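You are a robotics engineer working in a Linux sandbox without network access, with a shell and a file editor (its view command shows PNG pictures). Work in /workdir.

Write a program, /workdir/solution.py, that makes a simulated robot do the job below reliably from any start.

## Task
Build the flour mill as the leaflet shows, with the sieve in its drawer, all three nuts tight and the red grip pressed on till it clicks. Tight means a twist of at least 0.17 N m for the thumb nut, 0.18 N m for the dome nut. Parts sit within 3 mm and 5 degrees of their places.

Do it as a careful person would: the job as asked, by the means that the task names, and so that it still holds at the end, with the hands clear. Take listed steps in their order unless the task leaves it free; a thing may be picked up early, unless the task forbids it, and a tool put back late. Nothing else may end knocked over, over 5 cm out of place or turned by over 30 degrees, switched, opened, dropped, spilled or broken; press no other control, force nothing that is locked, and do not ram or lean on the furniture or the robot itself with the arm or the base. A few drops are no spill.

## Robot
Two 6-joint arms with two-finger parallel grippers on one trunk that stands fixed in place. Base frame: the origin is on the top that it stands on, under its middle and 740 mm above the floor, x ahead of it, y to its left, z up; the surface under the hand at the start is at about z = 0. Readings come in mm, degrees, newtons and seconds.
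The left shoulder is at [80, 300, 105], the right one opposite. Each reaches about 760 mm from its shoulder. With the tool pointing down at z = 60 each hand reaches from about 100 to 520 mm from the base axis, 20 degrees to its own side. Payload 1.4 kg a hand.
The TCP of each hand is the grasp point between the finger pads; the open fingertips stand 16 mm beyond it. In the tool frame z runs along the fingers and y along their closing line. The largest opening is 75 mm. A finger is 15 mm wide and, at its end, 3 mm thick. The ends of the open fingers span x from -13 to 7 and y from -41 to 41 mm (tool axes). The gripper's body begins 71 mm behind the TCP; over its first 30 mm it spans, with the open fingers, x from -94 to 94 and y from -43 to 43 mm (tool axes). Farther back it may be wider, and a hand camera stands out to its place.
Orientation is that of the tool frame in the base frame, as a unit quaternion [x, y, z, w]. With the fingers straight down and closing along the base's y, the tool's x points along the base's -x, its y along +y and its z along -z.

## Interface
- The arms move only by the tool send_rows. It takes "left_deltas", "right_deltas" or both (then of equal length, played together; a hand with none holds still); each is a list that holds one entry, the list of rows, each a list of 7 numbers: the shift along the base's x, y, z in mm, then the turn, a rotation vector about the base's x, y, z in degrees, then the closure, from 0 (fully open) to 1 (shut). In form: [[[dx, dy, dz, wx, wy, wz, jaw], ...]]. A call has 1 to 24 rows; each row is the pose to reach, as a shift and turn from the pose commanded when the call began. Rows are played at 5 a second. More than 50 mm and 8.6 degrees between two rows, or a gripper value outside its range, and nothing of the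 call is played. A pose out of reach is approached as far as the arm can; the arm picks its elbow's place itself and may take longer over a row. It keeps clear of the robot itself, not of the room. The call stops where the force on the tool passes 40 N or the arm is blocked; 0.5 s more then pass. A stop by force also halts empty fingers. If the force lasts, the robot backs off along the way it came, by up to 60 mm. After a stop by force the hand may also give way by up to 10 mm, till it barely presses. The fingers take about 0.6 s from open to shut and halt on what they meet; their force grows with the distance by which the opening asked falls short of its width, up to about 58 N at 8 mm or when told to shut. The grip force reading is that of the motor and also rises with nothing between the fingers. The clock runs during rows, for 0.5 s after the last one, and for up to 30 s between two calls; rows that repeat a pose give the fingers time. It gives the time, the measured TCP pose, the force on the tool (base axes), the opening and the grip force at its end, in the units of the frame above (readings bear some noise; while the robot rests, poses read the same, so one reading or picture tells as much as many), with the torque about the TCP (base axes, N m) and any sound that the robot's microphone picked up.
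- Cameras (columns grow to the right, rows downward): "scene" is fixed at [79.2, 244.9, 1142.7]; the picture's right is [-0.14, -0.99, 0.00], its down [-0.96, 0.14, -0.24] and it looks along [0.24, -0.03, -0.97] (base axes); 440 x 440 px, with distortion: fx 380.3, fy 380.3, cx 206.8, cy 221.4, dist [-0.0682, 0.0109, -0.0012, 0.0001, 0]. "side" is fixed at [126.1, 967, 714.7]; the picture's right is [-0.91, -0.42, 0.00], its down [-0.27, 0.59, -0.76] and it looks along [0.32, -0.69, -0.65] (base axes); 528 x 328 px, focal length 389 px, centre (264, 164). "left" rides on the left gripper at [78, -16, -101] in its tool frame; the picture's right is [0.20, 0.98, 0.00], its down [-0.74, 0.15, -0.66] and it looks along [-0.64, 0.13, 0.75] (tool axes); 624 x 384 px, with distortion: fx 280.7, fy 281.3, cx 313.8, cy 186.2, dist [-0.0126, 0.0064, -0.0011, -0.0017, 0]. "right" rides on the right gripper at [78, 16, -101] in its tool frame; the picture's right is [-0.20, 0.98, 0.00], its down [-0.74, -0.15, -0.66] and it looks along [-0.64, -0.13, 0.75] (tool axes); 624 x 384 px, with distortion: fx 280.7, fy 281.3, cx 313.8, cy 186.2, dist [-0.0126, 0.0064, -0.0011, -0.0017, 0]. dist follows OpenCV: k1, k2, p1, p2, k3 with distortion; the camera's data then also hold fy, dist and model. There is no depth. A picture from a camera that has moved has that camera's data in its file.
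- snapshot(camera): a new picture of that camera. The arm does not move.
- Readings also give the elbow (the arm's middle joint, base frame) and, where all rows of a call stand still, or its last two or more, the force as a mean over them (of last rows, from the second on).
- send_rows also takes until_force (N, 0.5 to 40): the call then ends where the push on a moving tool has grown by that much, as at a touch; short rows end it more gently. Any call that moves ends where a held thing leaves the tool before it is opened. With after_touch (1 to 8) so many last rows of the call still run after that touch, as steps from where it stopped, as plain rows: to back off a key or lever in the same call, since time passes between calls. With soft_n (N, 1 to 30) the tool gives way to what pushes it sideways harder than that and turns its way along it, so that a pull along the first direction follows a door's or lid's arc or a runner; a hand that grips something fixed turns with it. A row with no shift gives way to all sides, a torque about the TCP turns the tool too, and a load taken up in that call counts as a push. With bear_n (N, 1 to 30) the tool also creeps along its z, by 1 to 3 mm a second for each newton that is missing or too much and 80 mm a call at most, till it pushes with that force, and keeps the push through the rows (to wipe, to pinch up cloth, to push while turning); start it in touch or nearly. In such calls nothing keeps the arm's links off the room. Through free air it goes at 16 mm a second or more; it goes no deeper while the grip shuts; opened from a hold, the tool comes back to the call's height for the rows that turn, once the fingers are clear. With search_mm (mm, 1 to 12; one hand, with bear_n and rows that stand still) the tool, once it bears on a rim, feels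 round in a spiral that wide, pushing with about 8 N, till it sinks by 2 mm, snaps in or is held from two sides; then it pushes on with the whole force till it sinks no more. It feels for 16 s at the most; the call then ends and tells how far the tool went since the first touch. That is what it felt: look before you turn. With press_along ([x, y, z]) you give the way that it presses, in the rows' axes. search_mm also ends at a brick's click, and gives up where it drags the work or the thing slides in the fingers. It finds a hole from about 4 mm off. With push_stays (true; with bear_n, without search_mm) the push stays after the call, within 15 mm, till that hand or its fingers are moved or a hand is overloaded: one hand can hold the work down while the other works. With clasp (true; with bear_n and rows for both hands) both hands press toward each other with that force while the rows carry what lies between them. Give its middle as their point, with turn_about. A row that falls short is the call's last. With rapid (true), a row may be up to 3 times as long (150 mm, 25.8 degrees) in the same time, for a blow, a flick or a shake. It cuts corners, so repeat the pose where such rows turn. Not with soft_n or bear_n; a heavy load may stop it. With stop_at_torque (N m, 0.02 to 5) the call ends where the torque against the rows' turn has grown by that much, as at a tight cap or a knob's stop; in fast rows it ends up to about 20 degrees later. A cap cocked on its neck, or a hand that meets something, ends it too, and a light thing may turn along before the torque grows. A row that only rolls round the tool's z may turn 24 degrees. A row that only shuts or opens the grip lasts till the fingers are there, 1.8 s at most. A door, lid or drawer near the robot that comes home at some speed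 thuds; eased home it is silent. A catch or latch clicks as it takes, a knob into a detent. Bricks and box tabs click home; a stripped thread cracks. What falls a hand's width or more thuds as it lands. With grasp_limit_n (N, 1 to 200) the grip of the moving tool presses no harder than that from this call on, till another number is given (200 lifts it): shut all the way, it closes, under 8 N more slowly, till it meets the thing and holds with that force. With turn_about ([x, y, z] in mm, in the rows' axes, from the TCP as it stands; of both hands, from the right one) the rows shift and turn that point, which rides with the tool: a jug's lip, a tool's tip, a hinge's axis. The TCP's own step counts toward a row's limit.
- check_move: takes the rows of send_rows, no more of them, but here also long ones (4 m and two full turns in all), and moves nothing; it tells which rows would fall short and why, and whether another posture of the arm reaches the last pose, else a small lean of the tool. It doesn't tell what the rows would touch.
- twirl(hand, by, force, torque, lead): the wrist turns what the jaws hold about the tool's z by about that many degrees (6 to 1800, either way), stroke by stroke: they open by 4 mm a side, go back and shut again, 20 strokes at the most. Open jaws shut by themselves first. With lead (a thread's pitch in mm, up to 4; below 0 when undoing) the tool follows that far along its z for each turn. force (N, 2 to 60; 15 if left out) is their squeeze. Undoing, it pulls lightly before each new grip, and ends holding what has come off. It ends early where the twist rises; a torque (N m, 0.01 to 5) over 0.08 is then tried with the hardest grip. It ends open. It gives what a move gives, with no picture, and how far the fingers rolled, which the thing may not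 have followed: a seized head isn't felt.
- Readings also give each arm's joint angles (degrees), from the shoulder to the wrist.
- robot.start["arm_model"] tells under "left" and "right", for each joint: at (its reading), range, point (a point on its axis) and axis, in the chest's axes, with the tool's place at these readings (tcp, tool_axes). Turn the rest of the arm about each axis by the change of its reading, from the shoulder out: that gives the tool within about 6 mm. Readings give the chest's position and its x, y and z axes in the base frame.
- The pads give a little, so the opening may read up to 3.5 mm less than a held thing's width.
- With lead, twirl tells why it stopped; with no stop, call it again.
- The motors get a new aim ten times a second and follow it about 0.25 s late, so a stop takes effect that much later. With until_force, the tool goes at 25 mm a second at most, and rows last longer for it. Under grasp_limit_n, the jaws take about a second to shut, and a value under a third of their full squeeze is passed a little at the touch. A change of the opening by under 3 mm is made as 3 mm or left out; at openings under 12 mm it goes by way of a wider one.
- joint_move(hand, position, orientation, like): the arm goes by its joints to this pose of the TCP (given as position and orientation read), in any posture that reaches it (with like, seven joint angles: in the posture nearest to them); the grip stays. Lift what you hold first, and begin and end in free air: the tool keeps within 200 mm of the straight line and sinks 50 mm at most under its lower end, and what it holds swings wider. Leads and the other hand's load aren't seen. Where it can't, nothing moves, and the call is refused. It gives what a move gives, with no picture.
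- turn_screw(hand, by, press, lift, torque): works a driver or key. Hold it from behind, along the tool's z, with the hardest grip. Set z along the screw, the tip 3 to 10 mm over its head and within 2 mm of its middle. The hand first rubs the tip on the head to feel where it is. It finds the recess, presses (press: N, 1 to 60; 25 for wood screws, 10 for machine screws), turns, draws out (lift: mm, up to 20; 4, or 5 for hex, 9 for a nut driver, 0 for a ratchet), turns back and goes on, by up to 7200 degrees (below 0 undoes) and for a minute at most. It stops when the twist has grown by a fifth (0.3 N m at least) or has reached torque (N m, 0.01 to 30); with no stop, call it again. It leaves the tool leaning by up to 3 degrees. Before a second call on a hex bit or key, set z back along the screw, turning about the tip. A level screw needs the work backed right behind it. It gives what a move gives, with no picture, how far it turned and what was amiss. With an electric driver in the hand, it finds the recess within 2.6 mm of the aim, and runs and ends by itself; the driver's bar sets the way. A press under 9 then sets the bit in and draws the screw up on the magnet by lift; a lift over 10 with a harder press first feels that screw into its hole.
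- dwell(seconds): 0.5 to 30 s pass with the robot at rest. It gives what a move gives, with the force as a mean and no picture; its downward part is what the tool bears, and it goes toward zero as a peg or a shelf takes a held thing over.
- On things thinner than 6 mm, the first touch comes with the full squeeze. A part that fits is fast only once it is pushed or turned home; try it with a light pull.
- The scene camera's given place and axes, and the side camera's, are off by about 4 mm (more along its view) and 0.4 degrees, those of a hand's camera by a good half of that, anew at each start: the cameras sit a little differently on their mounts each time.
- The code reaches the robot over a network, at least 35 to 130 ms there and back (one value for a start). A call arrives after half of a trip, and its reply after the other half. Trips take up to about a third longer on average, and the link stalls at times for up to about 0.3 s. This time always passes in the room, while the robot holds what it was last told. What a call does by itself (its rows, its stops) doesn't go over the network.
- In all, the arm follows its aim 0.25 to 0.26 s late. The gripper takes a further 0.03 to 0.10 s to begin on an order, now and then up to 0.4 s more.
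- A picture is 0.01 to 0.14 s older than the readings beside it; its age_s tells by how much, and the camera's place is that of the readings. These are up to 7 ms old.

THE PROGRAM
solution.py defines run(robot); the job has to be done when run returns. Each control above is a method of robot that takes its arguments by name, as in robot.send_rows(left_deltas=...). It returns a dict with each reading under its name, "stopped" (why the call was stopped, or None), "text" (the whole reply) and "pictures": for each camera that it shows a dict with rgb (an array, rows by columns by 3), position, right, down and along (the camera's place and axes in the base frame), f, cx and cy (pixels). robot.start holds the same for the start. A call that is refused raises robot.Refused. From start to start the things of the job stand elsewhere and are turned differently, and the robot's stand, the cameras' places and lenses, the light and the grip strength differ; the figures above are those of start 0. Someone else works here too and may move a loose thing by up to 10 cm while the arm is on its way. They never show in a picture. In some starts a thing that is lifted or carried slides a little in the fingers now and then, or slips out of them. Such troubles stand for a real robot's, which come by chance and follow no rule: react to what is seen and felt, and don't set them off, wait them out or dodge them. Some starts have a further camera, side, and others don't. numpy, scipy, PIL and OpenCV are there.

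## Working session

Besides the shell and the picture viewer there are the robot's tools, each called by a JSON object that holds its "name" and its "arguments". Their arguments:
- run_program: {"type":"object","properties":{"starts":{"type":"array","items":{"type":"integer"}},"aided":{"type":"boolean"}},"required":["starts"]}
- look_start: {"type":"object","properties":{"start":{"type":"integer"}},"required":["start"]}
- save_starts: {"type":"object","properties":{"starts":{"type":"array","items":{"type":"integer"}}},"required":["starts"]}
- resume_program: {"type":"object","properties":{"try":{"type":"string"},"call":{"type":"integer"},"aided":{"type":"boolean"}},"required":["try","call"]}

Start 0 reads:
time: 0.0
left_position: [398.0, 297.1, 109.4]
left_orientation: [-0.002, 1.0, -0.003, -0.009]
left_wrist_force: [0.6, 0.9, -1.2]
left_ft_torque: [0.0, 0.0, -0.01]
left_gripper_width: 75.0
left_grasp_force: 0.0
left_joint angles: [0.3, 25.7, 0.0, 76.8, 78.6, 89.7, 0.5]
left_elbow: [194.2, 298.9, 343.1]
right_position: [397.6, -296.2, 117.8]
right_orientation: [-0.001, 1.0, 0.003, -0.017]
right_wrist_force: [0.6, 0.1, -0.8]
right_ft_torque: [-0.01, 0.01, 0.02]
right_gripper_width: 75.0
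right_grasp_force: 0.0
right_joint angles: [0.4, 26.7, 0.0, 73.6, 81.8, 89.7, 0.4]
right_elbow: [198.0, -299.1, 340.9]
chest position: [-0.1, 0.1, 105.0]
chest axes: [[1.0, 0.0, 0.0], [0.0, 1.0, 0.0], [0.0, 0.0, 1.0]]
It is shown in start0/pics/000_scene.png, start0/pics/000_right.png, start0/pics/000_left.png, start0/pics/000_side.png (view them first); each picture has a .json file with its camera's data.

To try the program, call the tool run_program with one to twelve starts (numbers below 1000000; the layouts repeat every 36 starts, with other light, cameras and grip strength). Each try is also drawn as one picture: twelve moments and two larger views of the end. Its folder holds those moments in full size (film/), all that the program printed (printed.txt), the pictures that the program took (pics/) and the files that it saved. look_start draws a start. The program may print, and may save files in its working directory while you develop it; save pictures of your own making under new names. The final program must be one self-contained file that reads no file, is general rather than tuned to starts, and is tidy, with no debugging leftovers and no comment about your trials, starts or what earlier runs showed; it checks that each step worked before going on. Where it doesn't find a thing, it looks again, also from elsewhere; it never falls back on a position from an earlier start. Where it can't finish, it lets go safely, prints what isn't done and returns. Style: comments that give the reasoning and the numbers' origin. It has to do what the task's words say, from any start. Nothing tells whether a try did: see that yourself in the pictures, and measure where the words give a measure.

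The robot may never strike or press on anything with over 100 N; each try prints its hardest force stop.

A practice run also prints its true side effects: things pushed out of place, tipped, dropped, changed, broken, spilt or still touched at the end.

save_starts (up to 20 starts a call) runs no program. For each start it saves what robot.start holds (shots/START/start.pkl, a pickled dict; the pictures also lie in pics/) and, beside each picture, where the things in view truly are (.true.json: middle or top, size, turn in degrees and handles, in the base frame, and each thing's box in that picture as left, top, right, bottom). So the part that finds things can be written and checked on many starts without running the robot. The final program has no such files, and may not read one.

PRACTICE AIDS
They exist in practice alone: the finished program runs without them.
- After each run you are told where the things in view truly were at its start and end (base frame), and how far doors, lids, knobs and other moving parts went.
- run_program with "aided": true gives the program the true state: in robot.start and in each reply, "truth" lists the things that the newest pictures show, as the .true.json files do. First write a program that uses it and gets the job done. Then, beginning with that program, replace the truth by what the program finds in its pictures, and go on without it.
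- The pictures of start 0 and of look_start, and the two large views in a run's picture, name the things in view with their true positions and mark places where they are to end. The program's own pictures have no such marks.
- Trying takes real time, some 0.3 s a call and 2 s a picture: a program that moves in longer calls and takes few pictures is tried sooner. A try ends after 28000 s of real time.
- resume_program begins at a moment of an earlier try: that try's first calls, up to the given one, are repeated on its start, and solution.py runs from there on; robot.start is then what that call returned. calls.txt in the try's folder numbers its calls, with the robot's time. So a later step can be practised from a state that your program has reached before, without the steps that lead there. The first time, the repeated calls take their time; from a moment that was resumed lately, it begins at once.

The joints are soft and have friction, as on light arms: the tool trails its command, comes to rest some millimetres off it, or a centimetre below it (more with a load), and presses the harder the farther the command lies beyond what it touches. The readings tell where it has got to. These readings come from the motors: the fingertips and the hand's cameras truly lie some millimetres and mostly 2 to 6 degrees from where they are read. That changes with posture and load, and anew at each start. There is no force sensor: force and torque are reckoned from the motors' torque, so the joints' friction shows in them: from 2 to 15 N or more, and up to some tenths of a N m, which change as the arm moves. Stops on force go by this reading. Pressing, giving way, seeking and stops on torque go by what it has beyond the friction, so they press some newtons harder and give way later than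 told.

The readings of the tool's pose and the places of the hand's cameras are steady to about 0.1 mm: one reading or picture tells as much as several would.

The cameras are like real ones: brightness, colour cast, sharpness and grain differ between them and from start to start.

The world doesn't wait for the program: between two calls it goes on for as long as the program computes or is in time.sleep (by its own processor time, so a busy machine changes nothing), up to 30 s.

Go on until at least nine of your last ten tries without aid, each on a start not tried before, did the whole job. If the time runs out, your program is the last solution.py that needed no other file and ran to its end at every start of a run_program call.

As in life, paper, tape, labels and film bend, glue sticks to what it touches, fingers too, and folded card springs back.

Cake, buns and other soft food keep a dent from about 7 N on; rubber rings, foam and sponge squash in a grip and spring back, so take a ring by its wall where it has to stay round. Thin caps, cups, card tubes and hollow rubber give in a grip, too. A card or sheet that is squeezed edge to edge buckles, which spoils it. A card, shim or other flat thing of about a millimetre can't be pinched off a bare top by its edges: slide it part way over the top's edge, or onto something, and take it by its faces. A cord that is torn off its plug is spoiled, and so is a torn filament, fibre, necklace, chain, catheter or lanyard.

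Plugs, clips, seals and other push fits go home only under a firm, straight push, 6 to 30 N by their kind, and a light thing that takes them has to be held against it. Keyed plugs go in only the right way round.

```bash
cd /workdir; ls -laR . | head -50; cat start0/pics/*.json | head -150; nproc; free -g; python3 -V
```

```text
.:
total 16
drwxr-xr-x  4 agent agent 4096 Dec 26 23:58 .
drwxr-xr-x 22 root  root  4096 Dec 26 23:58 ..
drwxr-xr-x  2 agent agent 4096 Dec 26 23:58 pics
drwxr-xr-x  3 agent agent 4096 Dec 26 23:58 start0

./pics:
total 8
drwxr-xr-x 2 agent agent 4096 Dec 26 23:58 .
drwxr-xr-x 4 agent agent 4096 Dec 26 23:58 ..

./start0:
total 12
drwxr-xr-x 3 agent agent 4096 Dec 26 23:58 .
drwxr-xr-x 4 agent agent 4096 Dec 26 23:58 ..
drwxr-xr-x 2 agent agent 4096 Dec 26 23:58 pics

./start0/pics:
total 1268
drwxr-xr-x 2 agent agent   4096 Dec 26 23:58 .
drwxr-xr-x 3 agent agent   4096 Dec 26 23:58 ..
-rw-r--r-- 1 agent agent    275 Jan  1  1970 000_left.json
-rw-r--r-- 1 agent agent 373578 Jan  1  1970 000_left.png
-rw-r--r-- 1 agent agent    277 Jan  1  1970 000_right.json
-rw-r--r-- 1 agent agent 293718 Jan  1  1970 000_right.png
-rw-r--r-- 1 agent agent    275 Jan  1  1970 000_scene.json
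-rw-r--r-- 1 agent agent 333807 Jan  1  1970 000_scene.png
-rw-r--r-- 1 agent agent    196 Jan  1  1970 000_side.json
-rw-r--r-- 1 agent agent 262799 Jan  1  1970 000_side.png
{"position": [321.9, 281.3, 211.7], "right": [-0.2066, 0.9784, -0.0006], "down": [0.7494, 0.1586, 0.6428], "along": [0.6291, 0.1323, -0.766], "f": 280.7, "cx": 313.8, "cy": 186.2, "fy": 281.3, "dist": [-0.0126, 0.0064, -0.0011, -0.0017, 0], "model": "radial", "age_s": 0.037}{"position": [322.6, -280.1, 220.6], "right": [0.2012, 0.9796, -0.0018], "down": [0.7616, -0.1553, 0.6292], "along": [0.6161, -0.128, -0.7772], "f": 280.7, "cx": 313.8, "cy": 186.2, "fy": 281.3, "dist": [-0.0126, 0.0064, -0.0011, -0.0017, 0], "model": "radial", "age_s": 0.041}{"position": [79.2, 244.9, 1142.7], "right": [-0.1394, -0.9902, 0.0], "down": [-0.9601, 0.1352, -0.2447], "along": [0.2423, -0.0341, -0.9696], "f": 380.3, "cx": 206.8, "cy": 221.4, "fy": 380.3, "dist": [-0.0682, 0.0109, -0.0012, 0.0001, 0], "model": "radial", "age_s": 0.033}{"position": [126.1, 967.0, 714.7], "right": [-0.9075, -0.4201, 0.0], "down": [-0.2717, 0.5869, -0.7627], "along": [0.3204, -0.6922, -0.6467], "f": 389.4, "cx": 264.0, "cy": 164.0, "age_s": 0.026}2
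               total        used        free      shared  buff/cache   available
Mem:               3           0           3           0           0           3
Swap:              0           0           0
Python 3.13.15
```

View /workdir/start0/pics/000_scene.png

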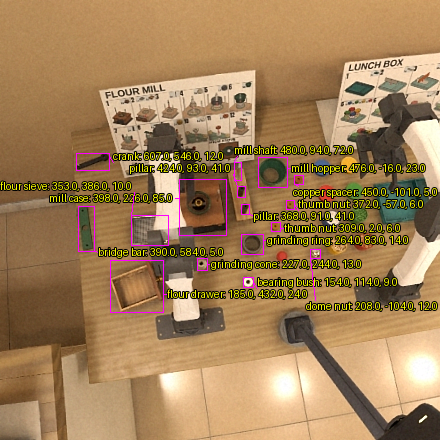

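View /workdir/start0/pics/000_right.png

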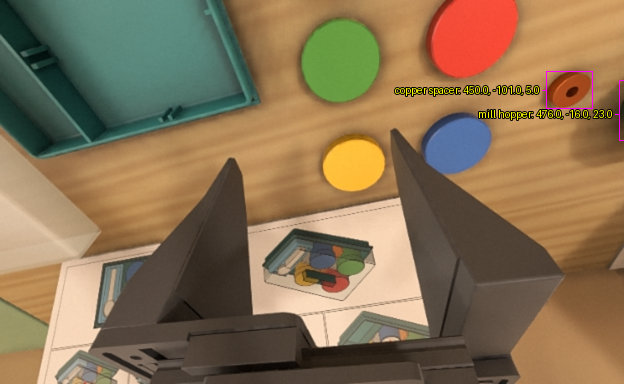

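View /workdir/start0/pics/000_left.png

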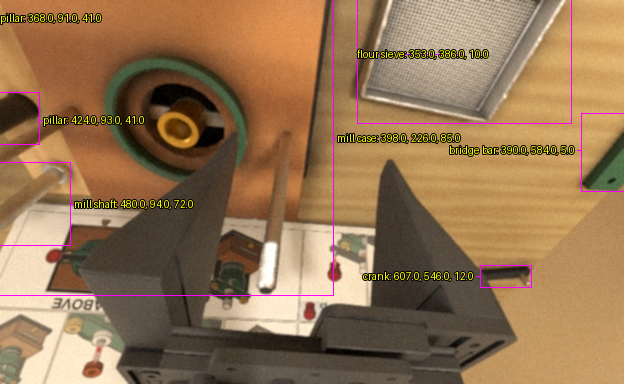

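View /workdir/start0/pics/000_side.png

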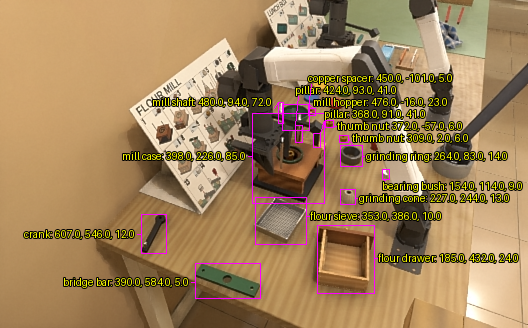

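{"name": "save_starts", "arguments": {"starts": [0,1,2,3,4,5,6,7,8,9,10,11,12,13,14,15,16,17,18,19]}}

```text
shots/0: start.pkl, pics/000_scene.true.json, pics/000_right.true.json, pics/000_left.true.json, pics/000_side.true.json
shots/1: start.pkl, pics/000_scene.true.json, pics/000_right.true.json, pics/000_left.true.json, pics/000_side.true.json
shots/2: start.pkl, pics/000_scene.true.json, pics/000_right.true.json, pics/000_left.true.json, pics/000_side.true.json
shots/3: start.pkl, pics/000_scene.true.json, pics/000_right.true.json, pics/000_left.true.json, pics/000_side.true.json
shots/4: start.pkl, pics/000_scene.true.json, pics/000_right.true.json, pics/000_left.true.json, pics/000_side.true.json
shots/5: start.pkl, pics/000_scene.true.json, pics/000_right.true.json, pics/000_left.true.json, pics/000_side.true.json
shots/6: start.pkl, pics/000_scene.true.json, pics/000_right.true.json, pics/000_left.true.json, pics/000_side.true.json
shots/7: start.pkl, pics/000_scene.true.json, pics/000_right.true.json, pics/000_left.true.json, pics/000_side.true.json
shots/8: start.pkl, pics/000_scene.true.json, pics/000_right.true.json, pics/000_left.true.json, pics/000_side.true.json
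shots/9: start.pkl, pics/000_scene.true.json, pics/000_right.true.json, pics/000_left.true.json, pics/000_side.true.json
shots/10: start.pkl, pics/000_scene.true.json, pics/000_right.true.json, pics/000_left.true.json, pics/000_side.true.json
shots/11: start.pkl, pics/000_scene.true.json, pics/000_right.true.json, pics/000_left.true.json, pics/000_side.true.json
shots/12: start.pkl, pics/000_scene.true.json, pics/000_right.true.json, pics/000_left.true.json, pics/000_side.true.json
shots/13: start.pkl, pics/000_scene.true.json, pics/000_right.true.json, pics/000_left.true.json, pics/000_side.true.json
shots/14: start.pkl, pics/000_scene.true.json, pics/000_right.true.json, pics/000_left.true.json, pics/000_side.true.json
shots/15: start.pkl, pics/000_scene.true.json, pics/000_right.true.json, pics/000_left.true.json, pics/000_side.true.json
shots/16: start.pkl, pics/000_scene.true.json, pics/000_right.true.json, pics/000_left.true.json, pics/000_side.true.json
shots/17: start.pkl, pics/000_scene.true.json, pics/000_right.true.json, pics/000_left.true.json, pics/000_side.true.json
shots/18: start.pkl, pics/000_scene.true.json, pics/000_right.true.json, pics/000_left.true.json, pics/000_side.true.json
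shots/19: start.pkl, pics/000_scene.true.json, pics/000_right.true.json, pics/000_left.true.json, pics/000_side.true.json
```

{"name": "look_start", "arguments": {"start": 1}}

```text
time: 0.0
left_position: [398.3, 296.3, 115.1]
left_orientation: [0.0, 1.0, -0.003, -0.01]
left_wrist_force: [0.3, -0.1, -0.4]
left_ft_torque: [0.0, -0.01, -0.02]
left_gripper_width: 75.0
left_grasp_force: 0.0
left_joint angles: [0.4, 25.9, 0.0, 75.2, 80.1, 89.7, 0.4]
left_elbow: [194.9, 299.0, 342.9]
right_position: [398.2, -297.1, 117.4]
right_orientation: [0.001, 1.0, 0.001, -0.017]
right_wrist_force: [-0.4, 0.5, -0.4]
right_ft_torque: [0.0, -0.02, 0.04]
right_gripper_width: 75.0
right_grasp_force: 0.1
right_joint angles: [0.4, 26.7, 0.0, 73.7, 81.6, 89.9, 0.5]
right_elbow: [197.9, -299.0, 341.2]
chest position: [0.1, 0.1, 105.1]
chest axes: [[1.0, 0.0, 0.0], [0.0, 1.0, 0.0], [0.0, 0.0, 1.0]]
pictures: runs/002_start1/pics/000_scene.png, runs/002_start1/pics/000_right.png, runs/002_start1/pics/000_left.png, runs/002_start1/pics/000_side.png
```

```bash
cd /workdir; ls -R shots/0 runs; cat shots/0/pics/000_scene.true.json; echo; python3 -c "
import pickle
s=pickle.load(open('shots/0/start.pkl','rb'))
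for k,v in s.items():
    if k=='pictures':
        for c,p in v.items(): print(c,{a:(b if a!='rgb' else b.shape) for a,b in p.items()})
    else: print(k,':',v)
"; pip list 2>/dev/null
```

```text
runs:
002_start1

runs/002_start1:
pics

runs/002_start1/pics:
000_left.json
000_left.png
000_right.json
000_right.png
000_scene.json
000_scene.png
000_side.json
000_side.png

shots/0:
pics
start.pkl

shots/0/pics:
000_left.json
000_left.png
000_left.true.json
000_right.json
000_right.png
000_right.true.json
000_scene.json
000_scene.png
000_scene.true.json
000_side.json
000_side.png
000_side.true.json
{"time_s": 0.0, "things": [{"name": "mill case", "centre": [398.0, 226.0, 85.0], "size": [150.0, 150.0, 170.0], "yaw": -91.0, "tilt": 0, "foot_top_z": [0.0, 170.0], "box": [179, 179, 226, 235]}, {"name": "flour drawer", "centre": [185.0, 432.0, 24.0], "size": [120.0, 141.0, 48.0], "yaw": 13.0, "tilt": 0, "foot_top_z": [0.0, 48.0], "box": [110, 260, 163, 312]}, {"name": "flour sieve", "centre": [353.0, 386.0, 10.0], "size": [87.0, 105.0, 19.0], "yaw": 175.0, "tilt": 0, "foot_top_z": [0.0, 19.0], "box": [131, 215, 168, 245]}, {"name": "mill shaft", "centre": [480.0, 94.0, 72.0], "size": [18.0, 18.0, 135.0], "yaw": -89.0, "tilt": 0, "foot_top_z": [5.0, 140.0], "box": [234, 162, 241, 180]}, {"name": "grinding cone", "centre": [227.0, 244.0, 13.0], "size": [36.0, 36.0, 26.0], "yaw": 120.0, "tilt": 0, "foot_top_z": [0.0, 26.0], "box": [197, 258, 207, 270]}, {"name": "grinding ring", "centre": [264.0, 83.0, 14.0], "size": [60.0, 60.0, 28.0], "yaw": 20.0, "tilt": 0, "foot_top_z": [0.0, 28.0], "box": [241, 234, 263, 254]}, {"name": "mill hopper", "centre": [476.0, -16.0, 23.0], "size": [88.0, 88.0, 46.0], "yaw": -91.0, "tilt": 0, "foot_top_z": [0.0, 46.0], "box": [258, 157, 287, 187]}, {"name":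 "pillar", "centre": [368.0, 91.0, 41.0], "size": [18.0, 17.0, 72.0], "yaw": -89.0, "tilt": 0, "foot_top_z": [5.0, 77.0], "box": [241, 204, 249, 214]}, {"name": "pillar", "centre": [424.0, 93.0, 41.0], "size": [18.0, 17.0, 72.0], "yaw": -89.0, "tilt": 0, "foot_top_z": [5.0, 77.0], "box": [237, 186, 245, 197]}, {"name": "bridge bar", "centre": [390.0, 584.0, 5.0], "size": [136.0, 30.0, 10.0], "yaw": 3.0, "tilt": 0, "foot_top_z": [0.0, 10.0], "box": [78, 206, 94, 251]}, {"name": "bearing bush", "centre": [154.0, 114.0, 9.0], "size": [28.0, 28.0, 18.0], "yaw": 124.0, "tilt": 0, "foot_top_z": [0.0, 18.0], "box": [243, 277, 253, 287]}, {"name": "copper spacer", "centre": [450.0, -101.0, 5.0], "size": [26.0, 26.0, 9.0], "yaw": -49.0, "tilt": 0, "foot_top_z": [0.0, 9.0], "box": [294, 175, 303, 184]}, {"name": "crank", "centre": [607.0, 546.0, 12.0], "size": [108.0, 24.0, 24.0], "yaw": 104.0, "tilt": 0, "foot_top_z": [0.0, 24.0], "box": [76, 153, 109, 170]}, {"name": "thumb nut", "centre": [309.0, 2.0, 6.0], "size": [25.0, 24.0, 12.0], "yaw": -82.0, "tilt": 0, "foot_top_z": [0.0, 12.0], "box": [271, 222, 280, 231]}, {"name": "thumb nut", "centre": [372.0, -57.0, 6.0], "size": [25.0, 24.0, 12.0], "yaw": -23.0, "tilt": 0, "foot_top_z": [0.0, 12.0], "box": [286, 200, 294, 209]}, {"name": "dome nut", "centre": [208.0, -104.0, 12.0], "size": [26.0, 26.0, 23.0], "yaw": -16.0, "tilt": 0, "foot_top_z": [0.0, 23.0], "box": [310, 249, 320, 258]}]}
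stopped : None
text : time: 0.0
left_position: [398.0, 297.1, 109.4]
left_orientation: [-0.002, 1.0, -0.003, -0.009]
left_wrist_force: [0.6, 0.9, -1.2]
left_ft_torque: [0.0, 0.0, -0.01]
left_gripper_width: 75.0
left_grasp_force: 0.0
left_joint angles: [0.3, 25.7, 0.0, 76.8, 78.6, 89.7, 0.5]
left_elbow: [194.2, 298.9, 343.1]
right_position: [397.6, -296.2, 117.8]
right_orientation: [-0.001, 1.0, 0.003, -0.017]
right_wrist_force: [0.6, 0.1, -0.8]
right_ft_torque: [-0.01, 0.01, 0.02]
right_gripper_width: 75.0
right_grasp_force: 0.0
right_joint angles: [0.4, 26.7, 0.0, 73.6, 81.8, 89.7, 0.4]
right_elbow: [198.0, -299.1, 340.9]
chest position: [-0.1, 0.1, 105.0]
chest axes: [[1.0, 0.0, 0.0], [0.0, 1.0, 0.0], [0.0, 0.0, 1.0]]
time : 0.0
left_position : [398.0, 297.1, 109.4]
left_orientation : [-0.002, 1.0, -0.003, -0.009]
left_wrist_force : [0.6, 0.9, -1.2]
left_ft_torque : [0.0, 0.0, -0.01]
left_gripper_width : 75.0
left_grasp_force : 0.0
left_joint angles : [0.3, 25.7, 0.0, 76.8, 78.6, 89.7, 0.5]
left_elbow : [194.2, 298.9, 343.1]
right_position : [397.6, -296.2, 117.8]
right_orientation : [-0.001, 1.0, 0.003, -0.017]
right_wrist_force : [0.6, 0.1, -0.8]
right_ft_torque : [-0.01, 0.01, 0.02]
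right_gripper_width : 75.0
right_grasp_force : 0.0
right_joint angles : [0.4, 26.7, 0.0, 73.6, 81.8, 89.7, 0.4]
right_elbow : [198.0, -299.1, 340.9]
chest position : [-0.1, 0.1, 105.0]
chest axes : [[1.0, 0.0, 0.0], [0.0, 1.0, 0.0], [0.0, 0.0, 1.0]]
scene {'position': array([  79.2,  244.9, 1142.7]), 'right': array([-0.1394, -0.9902,  0.    ]), 'down': array([-0.9601,  0.1352, -0.2447]), 'along': array([ 0.2423, -0.0341, -0.9696]), 'f': 380.3, 'cx': 206.8, 'cy': 221.4, 'fy': 380.3, 'dist': array([-0.0682,  0.0109, -0.0012,  0.0001,  0.    ]), 'model': 'radial', 'age_s': 0.033, 'rgb': (440, 440, 3)}
right {'position': array([ 322.6, -280.1,  220.6]), 'right': array([ 0.2012,  0.9796, -0.0018]), 'down': array([ 0.7616, -0.1553,  0.6292]), 'along': array([ 0.6161, -0.128 , -0.7772]), 'f': 280.7, 'cx': 313.8, 'cy': 186.2, 'fy': 281.3, 'dist': array([-0.0126,  0.0064, -0.0011, -0.0017,  0.    ]), 'model': 'radial', 'age_s': 0.041, 'rgb': (384, 624, 3)}
left {'position': array([321.9, 281.3, 211.7]), 'right': array([-2.066e-01,  9.784e-01, -6.000e-04]), 'down': array([0.7494, 0.1586, 0.6428]), 'along': array([ 0.6291,  0.1323, -0.766 ]), 'f': 280.7, 'cx': 313.8, 'cy': 186.2, 'fy': 281.3, 'dist': array([-0.0126,  0.0064, -0.0011, -0.0017,  0.    ]), 'model': 'radial', 'age_s': 0.037, 'rgb': (384, 624, 3)}
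side {'position': array([126.1, 967. , 714.7]), 'right': array([-0.9075, -0.4201,  0.    ]), 'down': array([-0.2717,  0.5869, -0.7627]), 'along': array([ 0.3204, -0.6922, -0.6467]), 'f': 389.4, 'cx': 264.0, 'cy': 164.0, 'age_s': 0.026, 'rgb': (328, 528, 3)}
arm_model : {'left': {'at': [0.31, 25.66, 0.0, 76.77, 78.59, 89.74, 0.48], 'range': [[-148.0, 173.0], [-88.0, 118.0], [0.0, 0.0], [2.0, 175.0], [-88.0, 88.0], [2.0, 178.0], [-118.0, 118.0]], 'point': [[60.0, 300.0, -40.9], [80.0, 299.9, 0.0], [80.0, 299.9, 0.0], [194.3, 299.2, 238.0], [446.5, 297.9, 243.9], [484.7, 297.7, 169.2], [444.6, 297.7, 134.6]], 'axis': [[0.0, 0.0, -1.0], [0.0055, 1.0, 0.0], [0.0, 0.0, 0.0], [0.0055, 1.0, 0.0], [0.0055, 1.0, 0.0], [0.9998, -0.0055, -0.0177], [0.0178, 0.0045, 0.9998]], 'slides': [False, False, False, False, False, False, False], 'tcp': [398.2, 297.0, 4.4], 'tool_axes': [[-0.9998, -0.0029, 0.0178], [-0.003, 1.0, -0.0044], [-0.0178, -0.0045, -0.9998]]}, 'right': {'at': [0.42, 26.67, 0.0, 73.58, 81.79, 89.7, 0.37], 'range': [[-148.0, 173.0], [-88.0, 118.0], [0.0, 0.0], [2.0, 175.0], [-88.0, 88.0], [2.0, 178.0], [-118.0, 118.0]], 'point': [[60.0, -300.0, -40.9], [80.0, -299.8, 0.0], [80.0, -299.8, 0.0], [198.5, -299.0, 235.9], [450.3, -297.1, 251.4], [487.1, -296.8, 176.0], [446.4, -297.0, 142.1]], 'axis': [[0.0, 0.0, 1.0], [-0.0074, 1.0, 0.0], [0.0, 0.0, 0.0], [-0.0074, 1.0, 0.0], [-0.0074, 1.0, 0.0], [-0.9993, -0.0074, 0.0356], [-0.0356, 0.005, -0.9994]], 'slides': [False, False, False, False, False, False, False], 'tcp': [397.7, -296.3, 12.8], 'tool_axes': [[-0.9994, -0.0009, 0.0356], [-0.0007, 1.0, 0.005], [-0.0356, 0.005, -0.9994]]}}
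```

View /workdir/runs/002_start1/pics/000_scene.png

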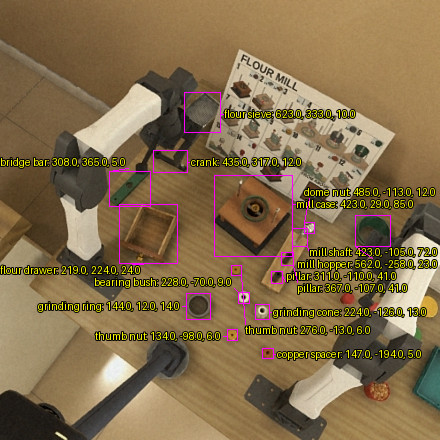

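View /workdir/runs/002_start1/pics/000_side.png

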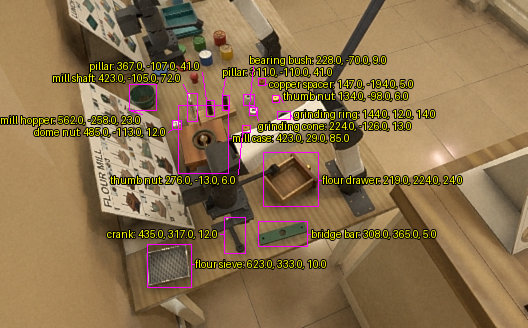

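{"name": "save_starts", "arguments": {"starts": [20,21,22,23,24,25,26,27,28,29,30,31,32,33,34,35,36,37,38,39]}}

```text
shots/20: start.pkl, pics/000_scene.true.json, pics/000_right.true.json, pics/000_left.true.json, pics/000_side.true.json
shots/21: start.pkl, pics/000_scene.true.json, pics/000_right.true.json, pics/000_left.true.json, pics/000_side.true.json
shots/22: start.pkl, pics/000_scene.true.json, pics/000_right.true.json, pics/000_left.true.json, pics/000_side.true.json
shots/23: start.pkl, pics/000_scene.true.json, pics/000_right.true.json, pics/000_left.true.json, pics/000_side.true.json
shots/24: start.pkl, pics/000_scene.true.json, pics/000_right.true.json, pics/000_left.true.json, pics/000_side.true.json
shots/25: start.pkl, pics/000_scene.true.json, pics/000_right.true.json, pics/000_left.true.json, pics/000_side.true.json
shots/26: start.pkl, pics/000_scene.true.json, pics/000_right.true.json, pics/000_left.true.json, pics/000_side.true.json
shots/27: start.pkl, pics/000_scene.true.json, pics/000_right.true.json, pics/000_left.true.json, pics/000_side.true.json
shots/28: start.pkl, pics/000_scene.true.json, pics/000_right.true.json, pics/000_left.true.json, pics/000_side.true.json
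shots/29: start.pkl, pics/000_scene.true.json, pics/000_right.true.json, pics/000_left.true.json, pics/000_side.true.json
shots/30: start.pkl, pics/000_scene.true.json, pics/000_right.true.json, pics/000_left.true.json, pics/000_side.true.json
shots/31: start.pkl, pics/000_scene.true.json, pics/000_right.true.json, pics/000_left.true.json, pics/000_side.true.json
shots/32: start.pkl, pics/000_scene.true.json, pics/000_right.true.json, pics/000_left.true.json, pics/000_side.true.json
shots/33: start.pkl, pics/000_scene.true.json, pics/000_right.true.json, pics/000_left.true.json, pics/000_side.true.json
shots/34: start.pkl, pics/000_scene.true.json, pics/000_right.true.json, pics/000_left.true.json, pics/000_side.true.json
shots/35: start.pkl, pics/000_scene.true.json, pics/000_right.true.json, pics/000_left.true.json, pics/000_side.true.json
shots/36: start.pkl, pics/000_scene.true.json, pics/000_right.true.json, pics/000_left.true.json, pics/000_side.true.json
shots/37: start.pkl, pics/000_scene.true.json, pics/000_right.true.json, pics/000_left.true.json, pics/000_side.true.json
shots/38: start.pkl, pics/000_scene.true.json, pics/000_right.true.json, pics/000_left.true.json, pics/000_side.true.json
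shots/39: start.pkl, pics/000_scene.true.json, pics/000_right.true.json, pics/000_left.true.json, pics/000_side.true.json
```

```bash
cd /workdir; mkdir -p tmp; python3 -c "
import pickle, json, cv2, numpy as np
for s in range(20):
    st=pickle.load(open(f'shots/{s}/start.pkl','rb'))
    d={}
    for c in st['pictures']:
        for t in json.load(open(f'shots/{s}/pics/000_{c}.true.json'))['things']:
            d[(t['name'],tuple(t['centre']))]=t
    print(s,[ (c,p['rgb'].shape[:2],p['f']) for c,p in st['pictures'].items()], st['pictures']['scene']['position'])
    print('   ',[(t['name'],[int(x) for x in t['centre']],int(t['yaw'])) for t in d.values()])
im=cv2.imread('shots/1/pics/000_scene.png'); cv2.imwrite('tmp/a.png',cv2.resize(im,None,fx=3,fy=3,interpolation=cv2.INTER_CUBIC))
im=cv2.imread('shots/0/pics/000_side.png'); cv2.imwrite('tmp/b.png',cv2.resize(im,None,fx=3,fy=3,interpolation=cv2.INTER_CUBIC))
"; python3 -c "
import numpy, scipy, cv2, PIL; print(numpy.__version__, scipy.__version__, cv2.__version__, PIL.__version__)
import pkgutil; print([m.name for m in pkgutil.iter_modules() if 'site-packages' in str(m.module_finder)])"; which gcc g++ cc
```

```text
0 [('scene', (440, 440), 380.3), ('right', (384, 624), 280.7), ('left', (384, 624), 280.7), ('side', (328, 528), 389.4)] [  79.2  244.9 1142.7]
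    [('mill case', [398, 226, 85], -91), ('flour drawer', [185, 432, 24], 13), ('flour sieve', [353, 386, 10], 175), ('mill shaft', [480, 94, 72], -89), ('grinding cone', [227, 244, 13], 120), ('grinding ring', [264, 83, 14], 20), ('mill hopper', [476, -16, 23], -91), ('pillar', [368, 91, 41], -89), ('pillar', [424, 93, 41], -89), ('bridge bar', [390, 584, 5], 3), ('bearing bush', [154, 114, 9], 124), ('copper spacer', [450, -101, 5], -49), ('crank', [607, 546, 12], 104), ('thumb nut', [309, 2, 6], -82), ('thumb nut', [372, -57, 6], -23), ('dome nut', [208, -104, 12], -16)]
1 [('scene', (440, 440), 413.1), ('right', (384, 624), 280.7), ('left', (384, 624), 280.7), ('side', (328, 528), 339.9)] [  35.7  -90.6 1071.7]
    [('mill case', [423, 29, 85], -96), ('flour drawer', [219, 224, 24], -76), ('flour sieve', [623, 333, 10], 81), ('mill shaft', [423, -105, 72], -87), ('grinding cone', [224, -126, 13], 29), ('grinding ring', [144, 12, 14], 51), ('mill hopper', [562, -258, 23], 5), ('pillar', [311, -110, 41], -87), ('pillar', [367, -107, 41], -87), ('bridge bar', [308, 365, 5], -5), ('bearing bush', [228, -70, 9], 104), ('copper spacer', [147, -194, 5], -98), ('crank', [435, 317, 12], -86), ('thumb nut', [276, -13, 6], -99), ('thumb nut', [134, -98, 6], 139), ('dome nut', [485, -113, 12], -117)]
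2 [('scene', (440, 440), 575.7), ('right', (384, 624), 280.7), ('left', (384, 624), 280.7), ('side', (328, 528), 366.8)] [ 398.4  327.8 1418.4]
    [('mill case', [390, 35, 85], -90), ('flour drawer', [261, 215, 24], -176), ('flour sieve', [397, 230, 10], -89), ('mill shaft', [471, -128, 72], -94), ('grinding cone', [176, 1, 13], 177), ('grinding ring', [251, -93, 14], 39), ('mill hopper', [438, -276, 23], -78), ('pillar', [359, -120, 41], -94), ('pillar', [415, -124, 41], -94), ('bridge bar', [331, 349, 5], 162), ('bearing bush', [109, -6, 9], 165), ('copper spacer', [332, -264, 5], 1), ('crank', [535, 362, 12], 1), ('thumb nut', [244, -5, 6], -169), ('thumb nut', [247, -205, 6], 102), ('dome nut', [277, 72, 12], -112)]
3 [('scene', (440, 440), 423.1), ('right', (384, 624), 280.7), ('left', (384, 624), 280.7), ('side', (328, 528), 450.6)] [  52.6 -123.7 1039.4]
    [('mill case', [390, 73, 85], -93), ('flour drawer', [217, 225, 24], 98), ('flour sieve', [416, 240, 10], 166), ('mill shaft', [447, -56, 72], -92), ('grinding cone', [451, -261, 13], 145), ('grinding ring', [246, -44, 14], -176), ('mill hopper', [462, -148, 23], -92), ('pillar', [335, -52, 41], -92), ('pillar', [391, -54, 41], -92), ('bridge bar', [349, 363, 5], 155), ('bearing bush', [147, 38, 9], 139), ('copper spacer', [368, -171, 5], 21), ('crank', [598, 385, 12], -180), ('thumb nut', [309, -139, 6], -102), ('thumb nut', [497, 65, 6], -1), ('dome nut', [230, 48, 12], 121)]
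4 [('scene', (440, 440), 402.5), ('right', (384, 624), 280.7), ('left', (384, 624), 280.7), ('side', (328, 528), 450.6)] [  55.5  335.3 1098.9]
    [('mill case', [429, 138, 85], -87), ('flour drawer', [223, 237, 24], 109), ('flour sieve', [370, 323, 10], -178), ('mill shaft', [484, -1, 72], -87), ('grinding cone', [244, -26, 13], -117), ('grinding ring', [337, -122, 14], 51), ('mill hopper', [461, -114, 23], -103), ('pillar', [373, -7, 41], -87), ('pillar', [429, -4, 41], -87), ('bridge bar', [196, 426, 5], -35), ('bearing bush', [388, -211, 9], -68), ('copper spacer', [107, -127, 5], -11), ('crank', [539, 401, 12], 70), ('thumb nut', [246, 119, 6], -50), ('thumb nut', [183, -198, 6], 136), ('dome nut', [477, -212, 12], 77)]
5 [('scene', (440, 440), 575.7), ('right', (384, 624), 280.7), ('left', (384, 624), 280.7), ('side', (328, 528), 431.1)] [-282.2  -37.7 1491.5]
    [('mill case', [261, 333, 85], 103), ('flour drawer', [312, 517, 24], -179), ('flour sieve', [448, 363, 10], 5), ('mill shaft', [479, 200, 72], -85), ('grinding cone', [76, 139, 13], -93), ('grinding ring', [376, 92, 14], -102), ('mill hopper', [528, 42, 23], -148), ('pillar', [368, 189, 41], -85), ('pillar', [423, 194, 41], -85), ('bridge bar', [133, 558, 5], 39), ('bearing bush', [137, 91, 9], 66), ('copper spacer', [299, 43, 5], -170), ('crank', [516, 651, 12], -125), ('thumb nut', [226, 180, 6], -63), ('thumb nut', [423, -5, 6], 98), ('dome nut', [441, 273, 12], -179)]
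6 [('scene', (440, 440), 428.3), ('right', (384, 624), 280.7), ('left', (384, 624), 280.7), ('side', (328, 528), 363.3)] [  54.5   -2.4 1067.4]
    [('mill case', [420, 32, 85], -88), ('flour drawer', [186, 149, 24], 135), ('flour sieve', [427, 182, 10], 81), ('mill shaft', [471, -102, 72], -89), ('grinding cone', [425, -207, 13], -139), ('grinding ring', [126, -14, 14], -98), ('mill hopper', [536, -281, 23], 109), ('pillar', [359, -104, 41], -89), ('pillar', [415, -103, 41], -89), ('bridge bar', [258, 313, 5], -1), ('bearing bush', [259, -65, 9], 9), ('copper spacer', [307, 25, 5], -173), ('crank', [498, 310, 12], 137), ('thumb nut', [164, -85, 6], 22), ('thumb nut', [326, -164, 6], 47), ('dome nut', [358, -216, 12], -142)]
7 [('scene', (440, 440), 422.2), ('right', (384, 624), 280.7), ('left', (384, 624), 280.7), ('side', (328, 528), 450.6)] [ 548.9    4.2 1093.2]
    [('mill case', [406, 38, 85], -97), ('flour drawer', [262, 231, 24], -100), ('flour sieve', [417, 266, 10], -93), ('mill shaft', [449, -111, 72], -95), ('grinding cone', [272, 19, 13], 114), ('grinding ring', [156, -209, 14], -112), ('mill hopper', [588, -270, 23], -3), ('pillar', [337, -101, 41], -95), ('pillar', [393, -106, 41], -95), ('bridge bar', [407, 374, 5], 1), ('bearing bush', [154, -1, 9], -161), ('copper spacer', [210, -113, 5], 82), ('crank', [601, 335, 12], 86), ('thumb nut', [388, -237, 6], -94), ('thumb nut', [271, -157, 6], -155), ('dome nut', [212, 56, 12], -37)]
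8 [('scene', (440, 440), 456.4), ('right', (384, 624), 280.7), ('left', (384, 624), 280.7), ('side', (328, 528), 450.6)] [ 334.5  -34.1 1069. ]
    [('mill case', [423, 41, 85], -100), ('flour drawer', [207, 61, 24], -130), ('flour sieve', [396, 260, 10], -172), ('mill shaft', [456, -89, 72], -88), ('grinding cone', [134, -147, 13], -149), ('grinding ring', [364, -173, 14], -93), ('mill hopper', [518, -277, 23], -21), ('pillar', [344, -94, 41], -88), ('pillar', [400, -91, 41], -88), ('bridge bar', [271, 273, 5], 110), ('bearing bush', [258, -88, 9], 97), ('copper spacer', [255, -167, 5], -171), ('crank', [407, 361, 12], -173), ('thumb nut', [114, -215, 6], -21), ('thumb nut', [437, -184, 6], -81), ('dome nut', [144, -85, 12], -137)]
9 [('scene', (440, 440), 498.4), ('right', (384, 624), 280.7), ('left', (384, 624), 280.7), ('side', (328, 528), 450.6)] [  21.4  -14.7 1030.7]
    [('mill case', [416, 40, 85], -101), ('flour drawer', [197, 226, 24], 175), ('flour sieve', [342, 238, 10], -28), ('mill shaft', [473, -106, 72], -86), ('grinding cone', [207, 77, 13], 136), ('grinding ring', [314, -223, 14], -106), ('mill hopper', [493, -241, 23], -1), ('pillar', [361, -114, 41], -86), ('pillar', [417, -110, 41], -86), ('bridge bar', [415, 353, 5], -180), ('bearing bush', [275, -75, 9], 1), ('copper spacer', [252, 18, 5], 162), ('crank', [567, 356, 12], 178), ('thumb nut', [231, -156, 6], -3), ('thumb nut', [274, -310, 6], -167), ('dome nut', [207, -59, 12], 10)]
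10 [('scene', (440, 440), 358.2), ('right', (384, 624), 280.7), ('left', (384, 624), 280.7), ('side', (328, 528), 450.6)] [ 183.8  -16.8 1179.8]
    [('mill case', [389, 328, 85], -83), ('flour drawer', [157, 483, 24], 93), ('flour sieve', [322, 494, 10], -6), ('mill shaft', [481, 199, 72], -89), ('grinding cone', [199, 337, 13], -74), ('grinding ring', [264, 169, 14], 13), ('mill hopper', [486, 36, 23], 114), ('pillar', [369, 197, 41], -89), ('pillar', [425, 198, 41], -89), ('bridge bar', [311, 641, 5], -15), ('bearing bush', [183, -9, 9], 77), ('copper spacer', [175, 134, 5], 7), ('crank', [551, 619, 12], -159), ('thumb nut', [296, 93, 6], -36), ('thumb nut', [62, 135, 6], -117), ('dome nut', [251, 258, 12], 36)]
11 [('scene', (440, 440), 562.7), ('right', (384, 624), 280.7), ('left', (384, 624), 280.7), ('side', (328, 528), 360.8)] [-208.   -84.7 1410.8]
    [('mill case', [318, 160, 85], -90), ('flour drawer', [303, 319, 24], -84), ('flour sieve', [460, 315, 10], -90), ('mill shaft', [471, -32, 72], -92), ('grinding cone', [290, -20, 13], -86), ('grinding ring', [121, 114, 14], -21), ('mill hopper', [453, -168, 23], 155), ('pillar', [359, -29, 41], -92), ('pillar', [415, -30, 41], -92), ('bridge bar', [189, 418, 5], 0), ('bearing bush', [486, 74, 9], 7), ('copper spacer', [165, -147, 5], 138), ('crank', [463, 434, 12], 57), ('thumb nut', [469, 211, 6], -124), ('thumb nut', [415, 49, 6], 73), ('dome nut', [275, 35, 12], -123)]
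12 [('scene', (440, 440), 384.0), ('right', (384, 624), 280.7), ('left', (384, 624), 280.7), ('side', (328, 528), 401.2)] [  14.3  -85.6 1056.7]
    [('mill case', [411, 136, 85], -107), ('flour drawer', [217, 243, 24], 18), ('flour sieve', [422, 304, 10], -74), ('mill shaft', [476, -26, 72], -94), ('grinding cone', [250, -24, 13], -49), ('grinding ring', [191, 95, 14], -177), ('mill hopper', [541, -176, 23], -76), ('pillar', [365, -18, 41], -94), ('pillar', [420, -22, 41], -94), ('bridge bar', [243, 412, 5], 5), ('bearing bush', [112, 78, 9], 176), ('copper spacer', [188, -135, 5], -31), ('crank', [469, 437, 12], -111), ('thumb nut', [290, -81, 6], 77), ('thumb nut', [352, -106, 6], 102), ('dome nut', [103, -136, 12], -136)]
13 [('scene', (440, 440), 453.1), ('right', (384, 624), 280.7), ('left', (384, 624), 280.7), ('side', (328, 528), 306.6)] [ -93.3   14.6 1509.4]
    [('mill case', [389, 351, 85], -111), ('flour drawer', [181, 463, 24], -84), ('flour sieve', [416, 546, 10], -2), ('mill shaft', [471, 200, 72], -90), ('grinding cone', [244, 110, 13], 117), ('grinding ring', [529, 66, 14], 60), ('mill hopper', [214, 298, 23], 32), ('pillar', [359, 200, 41], -90), ('pillar', [415, 200, 41], -90), ('bridge bar', [230, 638, 5], -149), ('bearing bush', [425, 58, 9], -134), ('copper spacer', [460, -18, 5], 78), ('crank', [461, 662, 12], 42), ('thumb nut', [361, 96, 6], 36), ('thumb nut', [103, 59, 6], -66), ('dome nut', [302, 109, 12], -86)]
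14 [('scene', (440, 440), 425.5), ('right', (384, 624), 280.7), ('left', (384, 624), 280.7), ('side', (328, 528), 450.6)] [ -13.4   18.5 1027.8]
    [('mill case', [403, 31, 85], -96), ('flour drawer', [238, 230, 24], -83), ('flour sieve', [409, 199, 10], -42), ('mill shaft', [463, -118, 72], -91), ('grinding cone', [73, -71, 13], 122), ('grinding ring', [218, 82, 14], 27), ('mill hopper', [592, -282, 23], 80), ('pillar', [351, -116, 41], -91), ('pillar', [407, -117, 41], -91), ('bridge bar', [315, 346, 5], -169), ('bearing bush', [275, -106, 9], 96), ('copper spacer', [385, -306, 5], -22), ('crank', [520, 341, 12], 47), ('thumb nut', [122, -196, 6], 0), ('thumb nut', [254, -170, 6], -76), ('dome nut', [196, -167, 12], 87)]
15 [('scene', (440, 440), 381.8), ('right', (384, 624), 280.7), ('left', (384, 624), 280.7), ('side', (328, 528), 450.6)] [  99.1  -58.7 1048.6]
    [('mill case', [338, 54, 85], 64), ('flour drawer', [260, 240, 24], -88), ('flour sieve', [460, 215, 10], -90), ('mill shaft', [475, -136, 72], -100), ('grinding cone', [164, -26, 13], 163), ('grinding ring', [243, -136, 14], 80), ('mill hopper', [477, -278, 23], -16), ('pillar', [364, -117, 41], -100), ('pillar', [420, -126, 41], -100), ('bridge bar', [313, 349, 5], -14), ('bearing bush', [180, 79, 9], -1), ('copper spacer', [158, 132, 5], 164), ('crank', [473, 295, 12], -7), ('thumb nut', [165, -185, 6], -167), ('thumb nut', [141, -281, 6], 106), ('dome nut', [572, -290, 12], 84)]
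16 [('scene', (440, 440), 493.5), ('right', (384, 624), 280.7), ('left', (384, 624), 280.7), ('side', (328, 528), 450.6)] [ 490.5   65.5 1241.1]
    [('mill case', [355, 382, 85], -99), ('flour drawer', [253, 572, 24], -97), ('flour sieve', [401, 549, 10], -90), ('mill shaft', [404, 254, 72], -90), ('grinding cone', [218, 279, 13], 136), ('grinding ring', [168, 371, 14], 135), ('mill hopper', [363, 73, 23], -107), ('pillar', [292, 254, 41], -90), ('pillar', [348, 254, 41], -90), ('bridge bar', [199, 696, 5], -10), ('bearing bush', [52, 460, 9], 42), ('copper spacer', [82, 46, 5], 13), ('crank', [555, 685, 12], -153), ('thumb nut', [114, 95, 6], 79), ('thumb nut', [194, 102, 6], 14), ('dome nut', [251, 170, 12], -124)]
17 [('scene', (440, 440), 481.9), ('right', (384, 624), 280.7), ('left', (384, 624), 280.7), ('side', (328, 528), 450.6)] [ 625.8  -37.8 1113.1]
    [('mill case', [419, 346, 85], -83), ('flour drawer', [159, 502, 24], -35), ('flour sieve', [425, 518, 10], -66), ('mill shaft', [435, 191, 72], -92), ('grinding cone', [174, 298, 13], 127), ('grinding ring', [363, 36, 14], 162), ('mill hopper', [473, 40, 23], 166), ('pillar', [323, 195, 41], -92), ('pillar', [379, 193, 41], -92), ('bridge bar', [400, 673, 5], 180), ('bearing bush', [470, 124, 9], -180), ('copper spacer', [274, 126, 5], -63), ('crank', [545, 623, 12], -1), ('thumb nut', [289, 391, 6], -137), ('thumb nut', [295, 340, 6], -76), ('dome nut', [252, 274, 12], 158)]
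18 [('scene', (440, 440), 549.6), ('right', (384, 624), 280.7), ('left', (384, 624), 280.7), ('side', (328, 528), 450.6)] [ 160.2  341.8 1506.2]
    [('mill case', [154, 128, 85], 119), ('flour drawer', [204, 339, 24], -96), ('flour sieve', [359, 356, 10], -20), ('mill shaft', [423, -6, 72], -83), ('grinding cone', [416, 238, 13], -53), ('grinding ring', [430, 96, 14], -91), ('mill hopper', [551, -145, 23], -64), ('pillar', [311, -19, 41], -83), ('pillar', [367, -12, 41], -83), ('bridge bar', [269, 475, 5], -4), ('bearing bush', [258, -128, 9], 23), ('copper spacer', [112, -154, 5], 150), ('crank', [531, 458, 12], -160), ('thumb nut', [242, -37, 6], 124), ('thumb nut', [181, -65, 6], 65), ('dome nut', [396, 165, 12], 92)]
19 [('scene', (440, 440), 575.7), ('right', (384, 624), 280.7), ('left', (384, 624), 280.7), ('side', (328, 528), 450.6)] [ 230.4  496.7 1442.4]
    [('mill case', [395, 153, 85], -177), ('flour drawer', [205, 310, 24], 95), ('flour sieve', [439, 320, 10], 74), ('mill shaft', [459, 13, 72], -70), ('grinding cone', [90, -102, 13], 166), ('grinding ring', [240, -47, 14], -96), ('mill hopper', [501, -189, 23], -94), ('pillar', [354, -26, 41], -70), ('pillar', [407, -6, 41], -70), ('bridge bar', [195, 443, 5], 152), ('bearing bush', [267, 123, 9], 95), ('copper spacer', [291, -211, 5], -7), ('crank', [507, 432, 12], 27), ('thumb nut', [184, 168, 6], -32), ('thumb nut', [138, -5, 6], -47), ('dome nut', [119, 62, 12], 110)]
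2.3.5 1.16.1 4.12.0 12.3.0
['OpenGL', 'PIL', 'absl', 'etils', 'fsspec', 'glfw', 'importlib_resources', 'mujoco', 'numpy', 'scipy', 'typing_extensions', 'zipp']which: no gcc in (/usr/local/sbin:/usr/local/bin:/usr/sbin:/usr/bin:/sbin:/bin)
which: no g++ in (/usr/local/sbin:/usr/local/bin:/usr/sbin:/usr/bin:/sbin:/bin)
which: no cc in (/usr/local/sbin:/usr/local/bin:/usr/sbin:/usr/bin:/sbin:/bin)
```

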